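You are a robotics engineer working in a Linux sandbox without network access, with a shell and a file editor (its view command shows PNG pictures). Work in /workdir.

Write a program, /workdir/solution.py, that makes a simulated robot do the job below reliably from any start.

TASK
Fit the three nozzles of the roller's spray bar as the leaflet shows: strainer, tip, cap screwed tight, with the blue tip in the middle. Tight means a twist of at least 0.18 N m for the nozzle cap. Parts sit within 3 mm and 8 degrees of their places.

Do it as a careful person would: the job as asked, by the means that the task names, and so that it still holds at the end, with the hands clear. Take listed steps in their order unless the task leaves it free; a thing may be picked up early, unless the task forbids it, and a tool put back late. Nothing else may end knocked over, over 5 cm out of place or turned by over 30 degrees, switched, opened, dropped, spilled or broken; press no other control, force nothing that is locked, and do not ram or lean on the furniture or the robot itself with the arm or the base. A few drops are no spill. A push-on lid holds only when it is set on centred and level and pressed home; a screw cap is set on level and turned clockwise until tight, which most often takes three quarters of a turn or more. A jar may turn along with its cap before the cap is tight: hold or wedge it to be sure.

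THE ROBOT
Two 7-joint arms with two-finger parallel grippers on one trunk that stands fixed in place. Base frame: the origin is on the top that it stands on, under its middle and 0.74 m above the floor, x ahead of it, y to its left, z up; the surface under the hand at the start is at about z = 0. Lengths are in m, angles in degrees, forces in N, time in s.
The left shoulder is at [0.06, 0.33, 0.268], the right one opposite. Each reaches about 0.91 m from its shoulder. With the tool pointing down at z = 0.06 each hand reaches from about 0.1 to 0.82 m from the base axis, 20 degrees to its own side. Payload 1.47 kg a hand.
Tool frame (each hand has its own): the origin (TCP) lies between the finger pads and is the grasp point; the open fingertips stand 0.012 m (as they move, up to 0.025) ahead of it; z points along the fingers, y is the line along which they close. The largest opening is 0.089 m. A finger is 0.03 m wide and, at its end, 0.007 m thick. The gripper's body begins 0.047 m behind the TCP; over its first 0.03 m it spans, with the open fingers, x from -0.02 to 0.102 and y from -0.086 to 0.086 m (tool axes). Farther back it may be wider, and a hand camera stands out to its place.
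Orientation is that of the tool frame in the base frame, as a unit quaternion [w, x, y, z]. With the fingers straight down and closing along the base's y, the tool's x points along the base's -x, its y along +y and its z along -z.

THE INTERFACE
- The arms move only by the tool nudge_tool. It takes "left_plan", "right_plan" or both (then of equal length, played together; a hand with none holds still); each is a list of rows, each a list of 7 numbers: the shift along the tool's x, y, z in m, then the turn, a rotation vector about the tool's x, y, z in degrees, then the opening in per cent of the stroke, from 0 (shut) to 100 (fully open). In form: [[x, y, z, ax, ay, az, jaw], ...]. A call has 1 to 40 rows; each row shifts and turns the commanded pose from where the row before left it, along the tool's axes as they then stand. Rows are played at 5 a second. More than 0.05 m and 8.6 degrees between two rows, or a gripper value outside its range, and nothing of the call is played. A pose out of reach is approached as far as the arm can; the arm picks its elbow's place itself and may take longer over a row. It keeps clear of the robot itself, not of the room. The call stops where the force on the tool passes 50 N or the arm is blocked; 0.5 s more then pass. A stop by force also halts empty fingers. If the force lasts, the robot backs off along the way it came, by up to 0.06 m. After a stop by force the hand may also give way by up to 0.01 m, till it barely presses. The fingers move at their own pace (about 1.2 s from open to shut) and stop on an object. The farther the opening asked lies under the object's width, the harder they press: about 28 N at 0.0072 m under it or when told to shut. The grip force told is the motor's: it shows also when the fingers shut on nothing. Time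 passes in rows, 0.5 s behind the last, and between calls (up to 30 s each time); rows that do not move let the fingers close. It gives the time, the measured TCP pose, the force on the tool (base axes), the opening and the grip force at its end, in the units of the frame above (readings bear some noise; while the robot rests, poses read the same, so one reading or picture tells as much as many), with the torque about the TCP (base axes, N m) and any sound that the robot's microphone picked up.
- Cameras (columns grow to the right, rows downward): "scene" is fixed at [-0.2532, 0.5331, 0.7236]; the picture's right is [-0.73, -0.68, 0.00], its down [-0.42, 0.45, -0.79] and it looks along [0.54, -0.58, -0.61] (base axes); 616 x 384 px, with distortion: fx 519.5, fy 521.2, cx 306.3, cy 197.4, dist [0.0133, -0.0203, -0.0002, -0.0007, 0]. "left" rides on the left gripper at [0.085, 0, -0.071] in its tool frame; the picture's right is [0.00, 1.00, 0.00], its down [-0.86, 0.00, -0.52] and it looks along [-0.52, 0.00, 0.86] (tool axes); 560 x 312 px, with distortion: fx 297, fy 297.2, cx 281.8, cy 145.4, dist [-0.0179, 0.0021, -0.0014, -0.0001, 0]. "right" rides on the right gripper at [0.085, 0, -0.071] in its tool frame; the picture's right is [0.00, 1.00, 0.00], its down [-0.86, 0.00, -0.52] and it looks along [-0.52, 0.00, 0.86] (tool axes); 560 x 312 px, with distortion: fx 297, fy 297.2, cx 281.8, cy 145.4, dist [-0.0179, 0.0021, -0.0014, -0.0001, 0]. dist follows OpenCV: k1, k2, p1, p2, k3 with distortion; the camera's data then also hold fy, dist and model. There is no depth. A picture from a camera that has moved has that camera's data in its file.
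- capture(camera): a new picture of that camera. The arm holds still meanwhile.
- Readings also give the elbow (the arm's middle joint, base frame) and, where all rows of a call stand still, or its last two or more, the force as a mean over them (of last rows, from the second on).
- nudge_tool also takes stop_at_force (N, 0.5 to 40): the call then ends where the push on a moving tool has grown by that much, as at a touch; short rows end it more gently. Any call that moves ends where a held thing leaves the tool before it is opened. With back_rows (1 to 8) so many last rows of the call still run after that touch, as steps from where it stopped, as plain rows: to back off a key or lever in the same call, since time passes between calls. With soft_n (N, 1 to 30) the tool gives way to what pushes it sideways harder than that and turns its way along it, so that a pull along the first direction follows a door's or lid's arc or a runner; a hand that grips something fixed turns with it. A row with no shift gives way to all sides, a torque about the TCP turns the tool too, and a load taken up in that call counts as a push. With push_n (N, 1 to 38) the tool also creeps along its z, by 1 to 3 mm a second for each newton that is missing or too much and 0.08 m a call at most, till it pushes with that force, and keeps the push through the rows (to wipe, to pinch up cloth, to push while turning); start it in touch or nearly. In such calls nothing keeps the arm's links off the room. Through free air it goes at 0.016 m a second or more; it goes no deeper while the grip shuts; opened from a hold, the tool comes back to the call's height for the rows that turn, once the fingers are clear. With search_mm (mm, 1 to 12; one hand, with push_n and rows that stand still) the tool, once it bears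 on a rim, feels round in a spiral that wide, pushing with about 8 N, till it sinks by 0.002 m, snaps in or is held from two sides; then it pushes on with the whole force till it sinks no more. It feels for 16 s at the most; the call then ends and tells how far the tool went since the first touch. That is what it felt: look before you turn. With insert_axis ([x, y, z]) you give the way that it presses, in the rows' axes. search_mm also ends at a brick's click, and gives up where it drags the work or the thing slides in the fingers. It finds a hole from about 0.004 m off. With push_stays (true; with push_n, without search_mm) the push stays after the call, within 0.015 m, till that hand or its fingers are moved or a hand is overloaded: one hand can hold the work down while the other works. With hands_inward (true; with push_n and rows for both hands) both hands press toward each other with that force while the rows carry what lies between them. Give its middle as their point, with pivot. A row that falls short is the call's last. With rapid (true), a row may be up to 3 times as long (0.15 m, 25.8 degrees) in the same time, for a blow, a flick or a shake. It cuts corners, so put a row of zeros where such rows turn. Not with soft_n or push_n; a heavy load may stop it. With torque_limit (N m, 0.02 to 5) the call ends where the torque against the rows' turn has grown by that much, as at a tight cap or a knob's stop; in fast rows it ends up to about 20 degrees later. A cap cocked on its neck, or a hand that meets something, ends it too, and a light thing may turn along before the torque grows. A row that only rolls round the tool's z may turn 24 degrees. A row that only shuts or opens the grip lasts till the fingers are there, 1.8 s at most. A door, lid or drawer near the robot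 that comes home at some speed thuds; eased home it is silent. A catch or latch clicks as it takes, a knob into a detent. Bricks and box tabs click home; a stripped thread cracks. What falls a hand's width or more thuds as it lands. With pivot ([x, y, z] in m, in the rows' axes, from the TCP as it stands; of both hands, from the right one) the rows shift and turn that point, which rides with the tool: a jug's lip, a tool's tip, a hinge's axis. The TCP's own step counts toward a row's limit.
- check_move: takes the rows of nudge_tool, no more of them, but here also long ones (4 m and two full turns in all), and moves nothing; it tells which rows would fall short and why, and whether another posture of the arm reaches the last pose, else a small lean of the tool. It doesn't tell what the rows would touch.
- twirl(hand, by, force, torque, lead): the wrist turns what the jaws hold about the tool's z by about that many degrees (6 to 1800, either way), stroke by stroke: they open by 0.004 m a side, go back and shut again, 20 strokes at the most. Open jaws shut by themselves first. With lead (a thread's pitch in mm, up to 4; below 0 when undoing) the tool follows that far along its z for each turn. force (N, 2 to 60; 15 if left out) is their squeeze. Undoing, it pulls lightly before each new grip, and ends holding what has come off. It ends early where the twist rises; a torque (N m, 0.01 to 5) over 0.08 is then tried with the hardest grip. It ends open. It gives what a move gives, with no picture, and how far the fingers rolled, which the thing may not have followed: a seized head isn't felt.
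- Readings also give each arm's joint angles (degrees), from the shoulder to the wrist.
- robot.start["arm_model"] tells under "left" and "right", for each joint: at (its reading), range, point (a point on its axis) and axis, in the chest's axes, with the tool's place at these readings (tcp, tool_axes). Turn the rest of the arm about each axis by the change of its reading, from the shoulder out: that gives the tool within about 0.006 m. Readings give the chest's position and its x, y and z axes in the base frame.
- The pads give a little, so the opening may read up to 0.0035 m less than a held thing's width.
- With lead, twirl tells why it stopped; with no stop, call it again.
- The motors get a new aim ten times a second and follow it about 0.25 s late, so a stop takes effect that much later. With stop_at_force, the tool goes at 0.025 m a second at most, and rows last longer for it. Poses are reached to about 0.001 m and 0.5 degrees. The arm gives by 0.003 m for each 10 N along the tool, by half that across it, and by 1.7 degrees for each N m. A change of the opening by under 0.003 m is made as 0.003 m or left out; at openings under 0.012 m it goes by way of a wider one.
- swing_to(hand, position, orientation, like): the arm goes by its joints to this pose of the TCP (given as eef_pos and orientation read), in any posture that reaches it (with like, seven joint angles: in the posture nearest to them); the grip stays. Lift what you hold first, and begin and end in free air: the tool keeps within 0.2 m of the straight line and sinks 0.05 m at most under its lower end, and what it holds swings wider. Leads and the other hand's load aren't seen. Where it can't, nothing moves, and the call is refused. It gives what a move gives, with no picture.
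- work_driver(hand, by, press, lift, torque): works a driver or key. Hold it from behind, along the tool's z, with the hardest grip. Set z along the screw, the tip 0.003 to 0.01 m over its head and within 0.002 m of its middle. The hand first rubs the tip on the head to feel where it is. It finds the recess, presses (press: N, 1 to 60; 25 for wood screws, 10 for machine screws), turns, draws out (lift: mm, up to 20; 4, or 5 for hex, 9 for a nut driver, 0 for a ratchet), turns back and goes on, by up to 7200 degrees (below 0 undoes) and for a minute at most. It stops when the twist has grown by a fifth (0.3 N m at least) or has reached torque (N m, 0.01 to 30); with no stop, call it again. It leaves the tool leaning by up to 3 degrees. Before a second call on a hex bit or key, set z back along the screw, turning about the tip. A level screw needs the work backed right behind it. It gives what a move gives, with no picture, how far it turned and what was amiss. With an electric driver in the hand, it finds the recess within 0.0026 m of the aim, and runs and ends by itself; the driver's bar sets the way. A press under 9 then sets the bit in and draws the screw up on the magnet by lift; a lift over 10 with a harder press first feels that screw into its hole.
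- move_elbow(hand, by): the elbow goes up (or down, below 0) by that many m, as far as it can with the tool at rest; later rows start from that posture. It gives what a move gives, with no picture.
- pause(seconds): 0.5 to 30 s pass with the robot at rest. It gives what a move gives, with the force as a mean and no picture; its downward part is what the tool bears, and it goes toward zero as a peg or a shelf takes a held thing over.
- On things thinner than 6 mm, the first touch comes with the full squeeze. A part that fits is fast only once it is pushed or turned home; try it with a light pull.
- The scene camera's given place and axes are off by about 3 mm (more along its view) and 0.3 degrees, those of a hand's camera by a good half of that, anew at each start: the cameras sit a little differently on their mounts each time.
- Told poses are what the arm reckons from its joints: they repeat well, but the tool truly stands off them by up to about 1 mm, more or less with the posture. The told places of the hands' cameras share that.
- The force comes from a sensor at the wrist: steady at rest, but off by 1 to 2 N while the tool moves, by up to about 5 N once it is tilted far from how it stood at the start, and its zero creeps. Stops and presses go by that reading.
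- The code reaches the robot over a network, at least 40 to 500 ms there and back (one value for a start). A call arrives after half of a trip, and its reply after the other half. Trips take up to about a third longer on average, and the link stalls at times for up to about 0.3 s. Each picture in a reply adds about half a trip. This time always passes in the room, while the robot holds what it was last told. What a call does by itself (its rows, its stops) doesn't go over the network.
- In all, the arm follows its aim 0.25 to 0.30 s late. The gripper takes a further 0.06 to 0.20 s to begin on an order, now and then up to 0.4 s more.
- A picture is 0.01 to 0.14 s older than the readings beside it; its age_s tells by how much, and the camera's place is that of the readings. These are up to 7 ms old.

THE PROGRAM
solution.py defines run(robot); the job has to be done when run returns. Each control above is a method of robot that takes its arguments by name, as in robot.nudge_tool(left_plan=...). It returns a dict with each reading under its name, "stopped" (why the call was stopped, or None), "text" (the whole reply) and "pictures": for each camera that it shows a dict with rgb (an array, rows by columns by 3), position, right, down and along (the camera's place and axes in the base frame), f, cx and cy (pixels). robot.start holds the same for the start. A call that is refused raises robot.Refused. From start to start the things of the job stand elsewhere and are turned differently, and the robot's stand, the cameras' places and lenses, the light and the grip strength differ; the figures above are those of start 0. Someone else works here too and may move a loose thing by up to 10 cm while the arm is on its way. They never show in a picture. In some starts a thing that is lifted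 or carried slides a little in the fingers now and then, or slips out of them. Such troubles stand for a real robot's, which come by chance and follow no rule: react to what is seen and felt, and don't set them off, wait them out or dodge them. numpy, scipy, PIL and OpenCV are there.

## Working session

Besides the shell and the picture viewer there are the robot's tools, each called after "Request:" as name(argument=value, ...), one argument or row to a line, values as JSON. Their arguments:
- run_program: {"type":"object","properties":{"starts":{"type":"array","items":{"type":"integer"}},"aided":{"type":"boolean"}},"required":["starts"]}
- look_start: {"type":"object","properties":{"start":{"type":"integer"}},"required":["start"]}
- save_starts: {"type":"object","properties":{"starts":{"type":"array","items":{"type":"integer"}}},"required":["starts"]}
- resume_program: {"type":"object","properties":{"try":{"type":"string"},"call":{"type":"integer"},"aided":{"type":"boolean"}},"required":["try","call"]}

Start 0 reads:
clock: 0.0
left_eef_pos: [0.4072, 0.2187, 0.2839]
left_orientation: [0.0, 0.001, 1.0, 0.0]
left_contact_force: [0.0, 0.0, 0.0]
left_moment: [0.0, 0.0, 0.0]
left_gripper_width: 0.0889
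left_grasp_force: 0.2
left_joint angles: [82.2, -38.6, -49.6, 127.8, -28.8, 80.8, -135.5]
left_elbow: [0.078, 0.49, 0.518]
right_eef_pos: [0.381, -0.0867, 0.3162]
right_orientation: [0.0, -0.001, 1.0, 0.0]
right_contact_force: [0.0, 0.0, 0.0]
right_moment: [0.0, 0.0, 0.0]
right_gripper_width: 0.0889
right_grasp_force: 0.0
right_joint angles: [45.1, -15.0, -6.9, 117.9, -1.8, 76.9, -141.3]
right_elbow: [0.0467, -0.3521, 0.565]
chest position: [-0.0, -0.0, 0.268]
chest axes: [[1.0, 0.0, 0.0], [0.0, 1.0, 0.0], [0.0, 0.0, 1.0]]
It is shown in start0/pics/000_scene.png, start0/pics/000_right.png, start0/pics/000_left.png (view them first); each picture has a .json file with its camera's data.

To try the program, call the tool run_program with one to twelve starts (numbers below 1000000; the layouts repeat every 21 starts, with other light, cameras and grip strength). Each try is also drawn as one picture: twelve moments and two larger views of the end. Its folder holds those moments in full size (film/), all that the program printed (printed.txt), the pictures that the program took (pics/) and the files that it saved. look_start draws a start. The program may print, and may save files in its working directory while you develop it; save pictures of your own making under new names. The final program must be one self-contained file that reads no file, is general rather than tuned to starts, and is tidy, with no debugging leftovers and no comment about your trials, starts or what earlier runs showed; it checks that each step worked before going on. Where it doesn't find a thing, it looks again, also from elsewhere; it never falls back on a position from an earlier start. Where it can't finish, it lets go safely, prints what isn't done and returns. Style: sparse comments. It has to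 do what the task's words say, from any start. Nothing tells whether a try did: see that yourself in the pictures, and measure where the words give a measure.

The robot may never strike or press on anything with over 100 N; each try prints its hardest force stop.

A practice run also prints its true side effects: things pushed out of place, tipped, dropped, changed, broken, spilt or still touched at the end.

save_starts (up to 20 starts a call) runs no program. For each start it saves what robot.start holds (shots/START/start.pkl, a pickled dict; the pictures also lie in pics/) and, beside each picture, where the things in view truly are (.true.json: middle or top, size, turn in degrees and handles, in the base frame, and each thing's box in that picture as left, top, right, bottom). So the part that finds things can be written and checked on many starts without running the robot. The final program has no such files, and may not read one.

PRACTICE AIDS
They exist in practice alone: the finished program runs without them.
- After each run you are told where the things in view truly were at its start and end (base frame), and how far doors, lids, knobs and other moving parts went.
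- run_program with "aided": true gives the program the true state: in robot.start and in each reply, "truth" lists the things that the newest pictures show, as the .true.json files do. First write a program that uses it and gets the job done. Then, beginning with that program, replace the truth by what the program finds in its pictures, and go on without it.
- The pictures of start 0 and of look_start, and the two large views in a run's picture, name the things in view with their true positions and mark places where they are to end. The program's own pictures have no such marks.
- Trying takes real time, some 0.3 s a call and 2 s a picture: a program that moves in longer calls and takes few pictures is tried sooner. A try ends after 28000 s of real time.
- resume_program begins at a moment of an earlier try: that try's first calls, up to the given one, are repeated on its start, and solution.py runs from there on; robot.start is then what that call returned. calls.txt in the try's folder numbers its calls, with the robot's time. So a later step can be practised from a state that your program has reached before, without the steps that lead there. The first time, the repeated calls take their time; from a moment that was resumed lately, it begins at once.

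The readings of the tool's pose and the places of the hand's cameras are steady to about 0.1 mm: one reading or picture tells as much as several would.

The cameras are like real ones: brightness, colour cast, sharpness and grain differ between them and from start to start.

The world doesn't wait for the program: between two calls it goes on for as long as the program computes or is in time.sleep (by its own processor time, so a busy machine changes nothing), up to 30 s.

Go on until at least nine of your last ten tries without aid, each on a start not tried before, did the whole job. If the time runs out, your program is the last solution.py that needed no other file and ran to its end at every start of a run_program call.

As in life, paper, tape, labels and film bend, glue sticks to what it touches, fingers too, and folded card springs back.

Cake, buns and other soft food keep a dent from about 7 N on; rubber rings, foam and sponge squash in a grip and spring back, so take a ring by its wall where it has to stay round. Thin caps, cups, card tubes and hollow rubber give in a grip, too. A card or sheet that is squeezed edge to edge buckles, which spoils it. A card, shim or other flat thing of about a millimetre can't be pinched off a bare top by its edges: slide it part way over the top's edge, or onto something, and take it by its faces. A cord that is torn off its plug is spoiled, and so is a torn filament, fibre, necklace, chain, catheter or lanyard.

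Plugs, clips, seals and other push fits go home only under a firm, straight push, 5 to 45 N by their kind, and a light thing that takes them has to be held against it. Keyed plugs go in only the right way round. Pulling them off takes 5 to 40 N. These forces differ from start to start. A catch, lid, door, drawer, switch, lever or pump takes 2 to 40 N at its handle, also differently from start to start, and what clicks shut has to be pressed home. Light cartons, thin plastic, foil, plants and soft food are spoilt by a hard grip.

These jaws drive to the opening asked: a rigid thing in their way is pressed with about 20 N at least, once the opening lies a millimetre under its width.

```bash
cd /workdir; ls -laR . | head -50; cat start0/pics/*.json; nproc; python3 -c "import cv2, scipy, numpy; print(cv2.__version__, scipy.__version__, numpy.__version__)"; pip list 2>/dev/null | head -50
```

```text
.:
total 16
drwxr-xr-x  4 agent agent 4096 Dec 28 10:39 .
drwxr-xr-x 22 root  root  4096 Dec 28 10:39 ..
drwxr-xr-x  2 agent agent 4096 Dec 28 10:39 pics
drwxr-xr-x  3 agent agent 4096 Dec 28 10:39 start0

./pics:
total 8
drwxr-xr-x 2 agent agent 4096 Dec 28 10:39 .
drwxr-xr-x 4 agent agent 4096 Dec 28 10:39 ..

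./start0:
total 12
drwxr-xr-x 3 agent agent 4096 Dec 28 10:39 .
drwxr-xr-x 4 agent agent 4096 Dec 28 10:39 ..
drwxr-xr-x 2 agent agent 4096 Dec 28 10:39 pics

./start0/pics:
total 876
drwxr-xr-x 2 agent agent   4096 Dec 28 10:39 .
drwxr-xr-x 3 agent agent   4096 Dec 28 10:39 ..
-rw-r--r-- 1 agent agent    276 Jan  1  1970 000_left.json
-rw-r--r-- 1 agent agent 219001 Jan  1  1970 000_left.png
-rw-r--r-- 1 agent agent    274 Jan  1  1970 000_right.json
-rw-r--r-- 1 agent agent 242978 Jan  1  1970 000_right.png
-rw-r--r-- 1 agent agent    280 Jan  1  1970 000_scene.json
-rw-r--r-- 1 agent agent 407778 Jan  1  1970 000_scene.png
{"position": [0.3229, 0.2183, 0.3547], "right": [0.0023, 1.0, 0.0014], "down": [0.8561, -0.0027, 0.5168], "along": [0.5168, -0.0001, -0.8561], "f": 297.0, "cx": 281.8, "cy": 145.4, "fy": 297.2, "dist": [-0.0179, 0.0021, -0.0014, -0.0001, 0], "model": "radial", "age_s": 0.121}{"position": [0.2953, -0.0873, 0.3866], "right": [0.0002, 1.0, 0.0007], "down": [0.856, -0.0005, 0.5169], "along": [0.5169, 0.0005, -0.856], "f": 297.0, "cx": 281.8, "cy": 145.4, "fy": 297.2, "dist": [-0.0179, 0.0021, -0.0014, -0.0001, 0], "model": "radial", "age_s": 0.099}{"position": [-0.2532, 0.5331, 0.7236], "right": [-0.7312, -0.6822, 0.0], "down": [-0.4185, 0.4485, -0.7898], "along": [0.5388, -0.5774, -0.6134], "f": 519.5, "cx": 306.3, "cy": 197.4, "fy": 521.2, "dist": [0.0133, -0.0203, -0.0002, -0.0007, 0], "model": "radial", "age_s": 0.122}2
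4.12.0 1.16.1 2.3.5
```

View /workdir/start0/pics/000_scene.png

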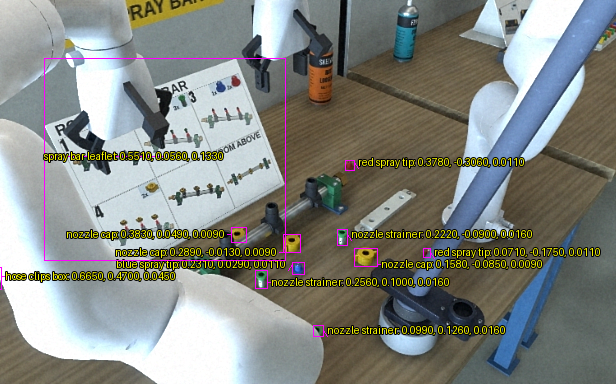

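View /workdir/start0/pics/000_right.png

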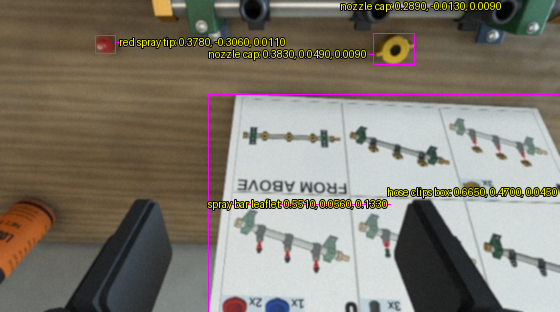

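View /workdir/start0/pics/000_left.png

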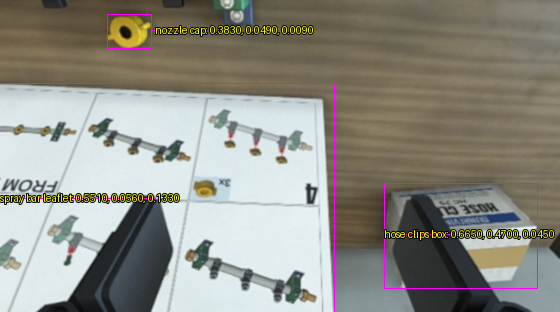

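Request:
save_starts(
  starts=[0,1,2,3,4,5,6,7,8,9,10,11,12,13,14,15,16,17,18,19],
)

```text
shots/0: start.pkl, pics/000_scene.true.json, pics/000_right.true.json, pics/000_left.true.json
shots/1: start.pkl, pics/000_scene.true.json, pics/000_right.true.json, pics/000_left.true.json
shots/2: start.pkl, pics/000_scene.true.json, pics/000_right.true.json, pics/000_left.true.json
shots/3: start.pkl, pics/000_scene.true.json, pics/000_right.true.json, pics/000_left.true.json
shots/4: start.pkl, pics/000_scene.true.json, pics/000_right.true.json, pics/000_left.true.json
shots/5: start.pkl, pics/000_scene.true.json, pics/000_right.true.json, pics/000_left.true.json
shots/6: start.pkl, pics/000_scene.true.json, pics/000_right.true.json, pics/000_left.true.json
shots/7: start.pkl, pics/000_scene.true.json, pics/000_right.true.json, pics/000_left.true.json
shots/8: start.pkl, pics/000_scene.true.json, pics/000_right.true.json, pics/000_left.true.json
shots/9: start.pkl, pics/000_scene.true.json, pics/000_right.true.json, pics/000_left.true.json
shots/10: start.pkl, pics/000_scene.true.json, pics/000_right.true.json, pics/000_left.true.json
shots/11: start.pkl, pics/000_scene.true.json, pics/000_right.true.json, pics/000_left.true.json
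shots/12: start.pkl, pics/000_scene.true.json, pics/000_right.true.json, pics/000_left.true.json
shots/13: start.pkl, pics/000_scene.true.json, pics/000_right.true.json, pics/000_left.true.json
shots/14: start.pkl, pics/000_scene.true.json, pics/000_right.true.json, pics/000_left.true.json
shots/15: start.pkl, pics/000_scene.true.json, pics/000_right.true.json, pics/000_left.true.json
shots/16: start.pkl, pics/000_scene.true.json, pics/000_right.true.json, pics/000_left.true.json
shots/17: start.pkl, pics/000_scene.true.json, pics/000_right.true.json, pics/000_left.true.json
shots/18: start.pkl, pics/000_scene.true.json, pics/000_right.true.json, pics/000_left.true.json
shots/19: start.pkl, pics/000_scene.true.json, pics/000_right.true.json, pics/000_left.true.json
```

Request:
look_start(
  start=1,
)

```text
clock: 0.0
left_eef_pos: [0.3175, -0.0402, 0.3665]
left_orientation: [0.0, 0.0, 1.0, 0.0]
left_contact_force: [0.0, 0.0, 0.0]
left_moment: [0.0, 0.0, 0.0]
left_gripper_width: 0.0888
left_grasp_force: 0.1
left_joint angles: [53.6, -4.9, 1.5, 99.6, 0.2, 85.3, -125.0]
left_elbow: [0.0748, 0.307, 0.564]
right_eef_pos: [0.395, -0.4198, 0.3693]
right_orientation: [0.0, 0.0, 1.0, 0.0]
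right_contact_force: [0.0, 0.0, 0.0]
right_moment: [0.0, 0.0, 0.0]
right_gripper_width: 0.0888
right_grasp_force: 0.0
right_joint angles: [-55.0, -29.5, 28.9, 117.2, 13.8, 89.2, 150.5]
right_elbow: [0.0209, -0.23, 0.546]
chest position: [-0.0002, 0.0, 0.2681]
chest axes: [[1.0, 0.0002, 0.0], [-0.0002, 1.0, 0.0], [0.0, 0.0, 1.0]]
pictures: runs/002_start1/pics/000_scene.png, runs/002_start1/pics/000_right.png, runs/002_start1/pics/000_left.png
```

```bash
cd /workdir; ls -R shots/0 runs | head -40; cat shots/0/pics/000_scene.true.json; echo; python3 -c "
import pickle
d=pickle.load(open('shots/0/start.pkl','rb'))
for k,v in d.items():
    if k=='pictures':
        for c,p in v.items(): print(c,{a:(b if a!='rgb' else b.shape) for a,b in p.items()})
    else: print(k,':',v)
"
```

```text
runs:
002_start1

runs/002_start1:
pics

runs/002_start1/pics:
000_left.json
000_left.png
000_right.json
000_right.png
000_scene.json
000_scene.png

shots/0:
pics
start.pkl

shots/0/pics:
000_left.json
000_left.png
000_left.true.json
000_right.json
000_right.png
000_right.true.json
000_scene.json
000_scene.png
000_scene.true.json
{"time_s": 0.0, "things": [{"name": "nozzle strainer", "centre": [0.256, 0.1, 0.016], "size": [0.021, 0.021, 0.031], "yaw": -150.0, "tilt": 0, "foot_top_z": [0.0, 0.031], "box": [255, 270, 267, 288]}, {"name": "red spray tip", "centre": [0.071, -0.175, 0.011], "size": [0.021, 0.021, 0.021], "yaw": -18.0, "tilt": 0, "foot_top_z": [0.0, 0.021], "box": [423, 248, 430, 257]}, {"name": "nozzle strainer", "centre": [0.222, -0.09, 0.016], "size": [0.021, 0.021, 0.031], "yaw": -124.0, "tilt": 0, "foot_top_z": [0.0, 0.031], "box": [337, 229, 347, 245]}, {"name": "blue spray tip", "centre": [0.231, 0.029, 0.011], "size": [0.021, 0.021, 0.021], "yaw": 2.0, "tilt": 0, "foot_top_z":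 [0.0, 0.021], "box": [292, 262, 304, 274]}, {"name": "nozzle strainer", "centre": [0.099, 0.126, 0.016], "size": [0.021, 0.021, 0.031], "yaw": -104.0, "tilt": 0, "foot_top_z": [0.0, 0.031], "box": [313, 325, 323, 336]}, {"name": "red spray tip", "centre": [0.378, -0.306, 0.011], "size": [0.021, 0.021, 0.021], "yaw": -60.0, "tilt": 0, "foot_top_z": [0.0, 0.021], "box": [345, 160, 354, 170]}, {"name": "nozzle cap", "centre": [0.383, 0.049, 0.009], "size": [0.046, 0.033, 0.018], "yaw": -75.0, "tilt": 0, "foot_top_z": [0.0, 0.019], "box": [231, 227, 246, 242]}, {"name": "nozzle cap", "centre": [0.289, -0.013, 0.009], "size": [0.046, 0.033, 0.018], "yaw": 100.0, "tilt": 0, "foot_top_z": [0.0, 0.019], "box": [283, 234, 300, 252]}, {"name": "nozzle cap", "centre": [0.158, -0.085, 0.009], "size": [0.046, 0.033, 0.018], "yaw": 57.0, "tilt": 0, "foot_top_z": [0.0, 0.019], "box": [354, 248, 377, 266]}, {"name": "spray bar leaflet", "centre": [0.551, 0.056, 0.133], "size": [0.42, 0.193, 0.265], "yaw": -93.0, "tilt": 0, "foot_top_z": [0.0, 0.265], "box": [44, 58, 285, 260]}, {"name": "hose clips box", "centre": [0.665, 0.47, 0.045], "size": [0.16, 0.11, 0.09], "yaw": -84.0, "tilt": 0, "foot_top_z": [0.0, 0.09], "box": [-9, 267, 1, 289]}]}
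stopped : None
text : clock: 0.0
left_eef_pos: [0.4072, 0.2187, 0.2839]
left_orientation: [0.0, 0.001, 1.0, 0.0]
left_contact_force: [0.0, 0.0, 0.0]
left_moment: [0.0, 0.0, 0.0]
left_gripper_width: 0.0889
left_grasp_force: 0.2
left_joint angles: [82.2, -38.6, -49.6, 127.8, -28.8, 80.8, -135.5]
left_elbow: [0.078, 0.49, 0.518]
right_eef_pos: [0.381, -0.0867, 0.3162]
right_orientation: [0.0, -0.001, 1.0, 0.0]
right_contact_force: [0.0, 0.0, 0.0]
right_moment: [0.0, 0.0, 0.0]
right_gripper_width: 0.0889
right_grasp_force: 0.0
right_joint angles: [45.1, -15.0, -6.9, 117.9, -1.8, 76.9, -141.3]
right_elbow: [0.0467, -0.3521, 0.565]
chest position: [-0.0, -0.0, 0.268]
chest axes: [[1.0, 0.0, 0.0], [0.0, 1.0, 0.0], [0.0, 0.0, 1.0]]
clock : 0.0
left_eef_pos : [0.4072, 0.2187, 0.2839]
left_orientation : [0.0, 0.001, 1.0, 0.0]
left_contact_force : [0.0, 0.0, 0.0]
left_moment : [0.0, 0.0, 0.0]
left_gripper_width : 0.0889
left_grasp_force : 0.2
left_joint angles : [82.2, -38.6, -49.6, 127.8, -28.8, 80.8, -135.5]
left_elbow : [0.078, 0.49, 0.518]
right_eef_pos : [0.381, -0.0867, 0.3162]
right_orientation : [0.0, -0.001, 1.0, 0.0]
right_contact_force : [0.0, 0.0, 0.0]
right_moment : [0.0, 0.0, 0.0]
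right_gripper_width : 0.0889
right_grasp_force : 0.0
right_joint angles : [45.1, -15.0, -6.9, 117.9, -1.8, 76.9, -141.3]
right_elbow : [0.0467, -0.3521, 0.565]
chest position : [-0.0, -0.0, 0.268]
chest axes : [[1.0, 0.0, 0.0], [0.0, 1.0, 0.0], [0.0, 0.0, 1.0]]
scene {'position': array([-0.2532,  0.5331,  0.7236]), 'right': array([-0.7312, -0.6822,  0.    ]), 'down': array([-0.4185,  0.4485, -0.7898]), 'along': array([ 0.5388, -0.5774, -0.6134]), 'f': 519.5, 'cx': 306.3, 'cy': 197.4, 'fy': 521.2, 'dist': array([ 0.0133, -0.0203, -0.0002, -0.0007,  0.    ]), 'model': 'radial', 'age_s': 0.122, 'rgb': (384, 616, 3)}
right {'position': array([ 0.2953, -0.0873,  0.3866]), 'right': array([2.e-04, 1.e+00, 7.e-04]), 'down': array([ 8.560e-01, -5.000e-04,  5.169e-01]), 'along': array([ 5.169e-01,  5.000e-04, -8.560e-01]), 'f': 297.0, 'cx': 281.8, 'cy': 145.4, 'fy': 297.2, 'dist': array([-0.0179,  0.0021, -0.0014, -0.0001,  0.    ]), 'model': 'radial', 'age_s': 0.099, 'rgb': (312, 560, 3)}
left {'position': array([0.3229, 0.2183, 0.3547]), 'right': array([0.0023, 1.    , 0.0014]), 'down': array([ 0.8561, -0.0027,  0.5168]), 'along': array([ 5.168e-01, -1.000e-04, -8.561e-01]), 'f': 297.0, 'cx': 281.8, 'cy': 145.4, 'fy': 297.2, 'dist': array([-0.0179,  0.0021, -0.0014, -0.0001,  0.    ]), 'model': 'radial', 'age_s': 0.121, 'rgb': (312, 560, 3)}
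arm_model : {'left': {'at': [82.18, -38.6, -49.64, 127.77, -28.84, 80.85, -135.46], 'range': [[-175.0, 175.0], [-116.0, 118.0], [-175.0, 175.0], [-3.0, 181.0], [-175.0, 175.0], [-95.0, 178.0], [-175.0, 175.0]], 'point': [[0.06, 0.33, 0.0], [0.06, 0.33, 0.0], [0.0351, 0.5111, 0.229], [0.0784, 0.4902, 0.2502], [0.3531, 0.2718, 0.2627], [0.3531, 0.2718, 0.2627], [0.4073, 0.2185, 0.1657]], 'axis': [[0.0, 0.0, -1.0], [0.9907, 0.136, 0.0], [0.0848, -0.6181, -0.7815], [0.5607, 0.678, -0.4753], [-0.7031, 0.693, 0.1593], [0.7021, 0.7121, 0.001], [-0.0005, -0.0008, 1.0]], 'slides': [False, False, False, False, False, False, False], 'tcp': [0.4073, 0.2187, 0.0159], 'tool_axes': [[-1.0, 0.001, -0.0005], [0.001, 1.0, 0.0008], [0.0005, 0.0008, -1.0]]}, 'right': {'at': [45.05, -14.98, -6.89, 117.91, -1.84, 76.94, -141.25], 'range': [[-175.0, 175.0], [-116.0, 118.0], [-175.0, 175.0], [-3.0, 181.0], [-175.0, 175.0], [-95.0, 178.0], [-175.0, 175.0]], 'point': [[0.06, -0.33, 0.0], [0.06, -0.33, 0.0], [0.0065, -0.3836, 0.2831], [0.0465, -0.3524, 0.2966], [0.3217, -0.1343, 0.2948], [0.3217, -0.1343, 0.2948], [0.381, -0.0867, 0.1979]], 'axis': [[0.0, 0.0, 1.0], [-0.7078, 0.7065, 0.0], [-0.1826, -0.1829, 0.966], [-0.6207, 0.7834, 0.031], [0.7593, 0.6105, -0.2254], [-0.6267, 0.7793, -0.0003], [0.0006, 0.0002, -1.0]], 'slides': [False, False, False, False, False, False, False], 'tcp': [0.3811, -0.0866, 0.0481], 'tool_axes': [[-1.0, -0.001, -0.0006], [-0.001, 1.0, 0.0002], [0.0006, 0.0002, -1.0]]}}
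```

Request:
save_starts(
  starts=[20,21,22,23,24,25,26,27,28,29,30,31,32,33,34,35,36,37,38,39],
)

```text
shots/20: start.pkl, pics/000_scene.true.json, pics/000_right.true.json, pics/000_left.true.json
shots/21: start.pkl, pics/000_scene.true.json, pics/000_right.true.json, pics/000_left.true.json
shots/22: start.pkl, pics/000_scene.true.json, pics/000_right.true.json, pics/000_left.true.json
shots/23: start.pkl, pics/000_scene.true.json, pics/000_right.true.json, pics/000_left.true.json
shots/24: start.pkl, pics/000_scene.true.json, pics/000_right.true.json, pics/000_left.true.json
shots/25: start.pkl, pics/000_scene.true.json, pics/000_right.true.json, pics/000_left.true.json
shots/26: start.pkl, pics/000_scene.true.json, pics/000_right.true.json, pics/000_left.true.json
shots/27: start.pkl, pics/000_scene.true.json, pics/000_right.true.json, pics/000_left.true.json
shots/28: start.pkl, pics/000_scene.true.json, pics/000_right.true.json, pics/000_left.true.json
shots/29: start.pkl, pics/000_scene.true.json, pics/000_right.true.json, pics/000_left.true.json
shots/30: start.pkl, pics/000_scene.true.json, pics/000_right.true.json, pics/000_left.true.json
shots/31: start.pkl, pics/000_scene.true.json, pics/000_right.true.json, pics/000_left.true.json
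shots/32: start.pkl, pics/000_scene.true.json, pics/000_right.true.json, pics/000_left.true.json
shots/33: start.pkl, pics/000_scene.true.json, pics/000_right.true.json, pics/000_left.true.json
shots/34: start.pkl, pics/000_scene.true.json, pics/000_right.true.json, pics/000_left.true.json
shots/35: start.pkl, pics/000_scene.true.json, pics/000_right.true.json, pics/000_left.true.json
shots/36: start.pkl, pics/000_scene.true.json, pics/000_right.true.json, pics/000_left.true.json
shots/37: start.pkl, pics/000_scene.true.json, pics/000_right.true.json, pics/000_left.true.json
shots/38: start.pkl, pics/000_scene.true.json, pics/000_right.true.json, pics/000_left.true.json
shots/39: start.pkl, pics/000_scene.true.json, pics/000_right.true.json, pics/000_left.true.json
```

```bash
cd /workdir; mkdir -p tmp; cat > tmp/mont.py <<'E'
import sys, cv2, numpy as np
def mont(paths, cols, out, scale=1.0, labels=None):
    ims=[cv2.imread(p) if isinstance(p,str) else p for p in paths]
    h=max(i.shape[0] for i in ims); w=max(i.shape[1] for i in ims)
    rows=(len(ims)+cols-1)//cols
    M=np.zeros((rows*h,cols*w,3),np.uint8)
    for k,i in enumerate(ims):
        i=i.copy()
        if labels: cv2.putText(i,str(labels[k]),(3,14),0,0.5,(0,0,255),2)
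        M[k//cols*h:k//cols*h+i.shape[0],k%cols*w:k%cols*w+i.shape[1]]=i
    if scale!=1: M=cv2.resize(M,None,fx=scale,fy=scale,interpolation=cv2.INTER_CUBIC if scale>1 else cv2.INTER_AREA)
    cv2.imwrite(out,M)
E
cd tmp; python3 -c "
from mont import *
mont([f'../shots/{i}/pics/000_scene.png' for i in range(0,9)],3,'m0.png',labels=range(0,9))
mont([f'../shots/{i}/pics/000_scene.png' for i in range(9,21)],3,'m1.png',labels=range(9,21))
mont([f'../shots/0/pics/000_scene.png'],1,'s0.png',scale=3)
"
```

```text
(no output)
```

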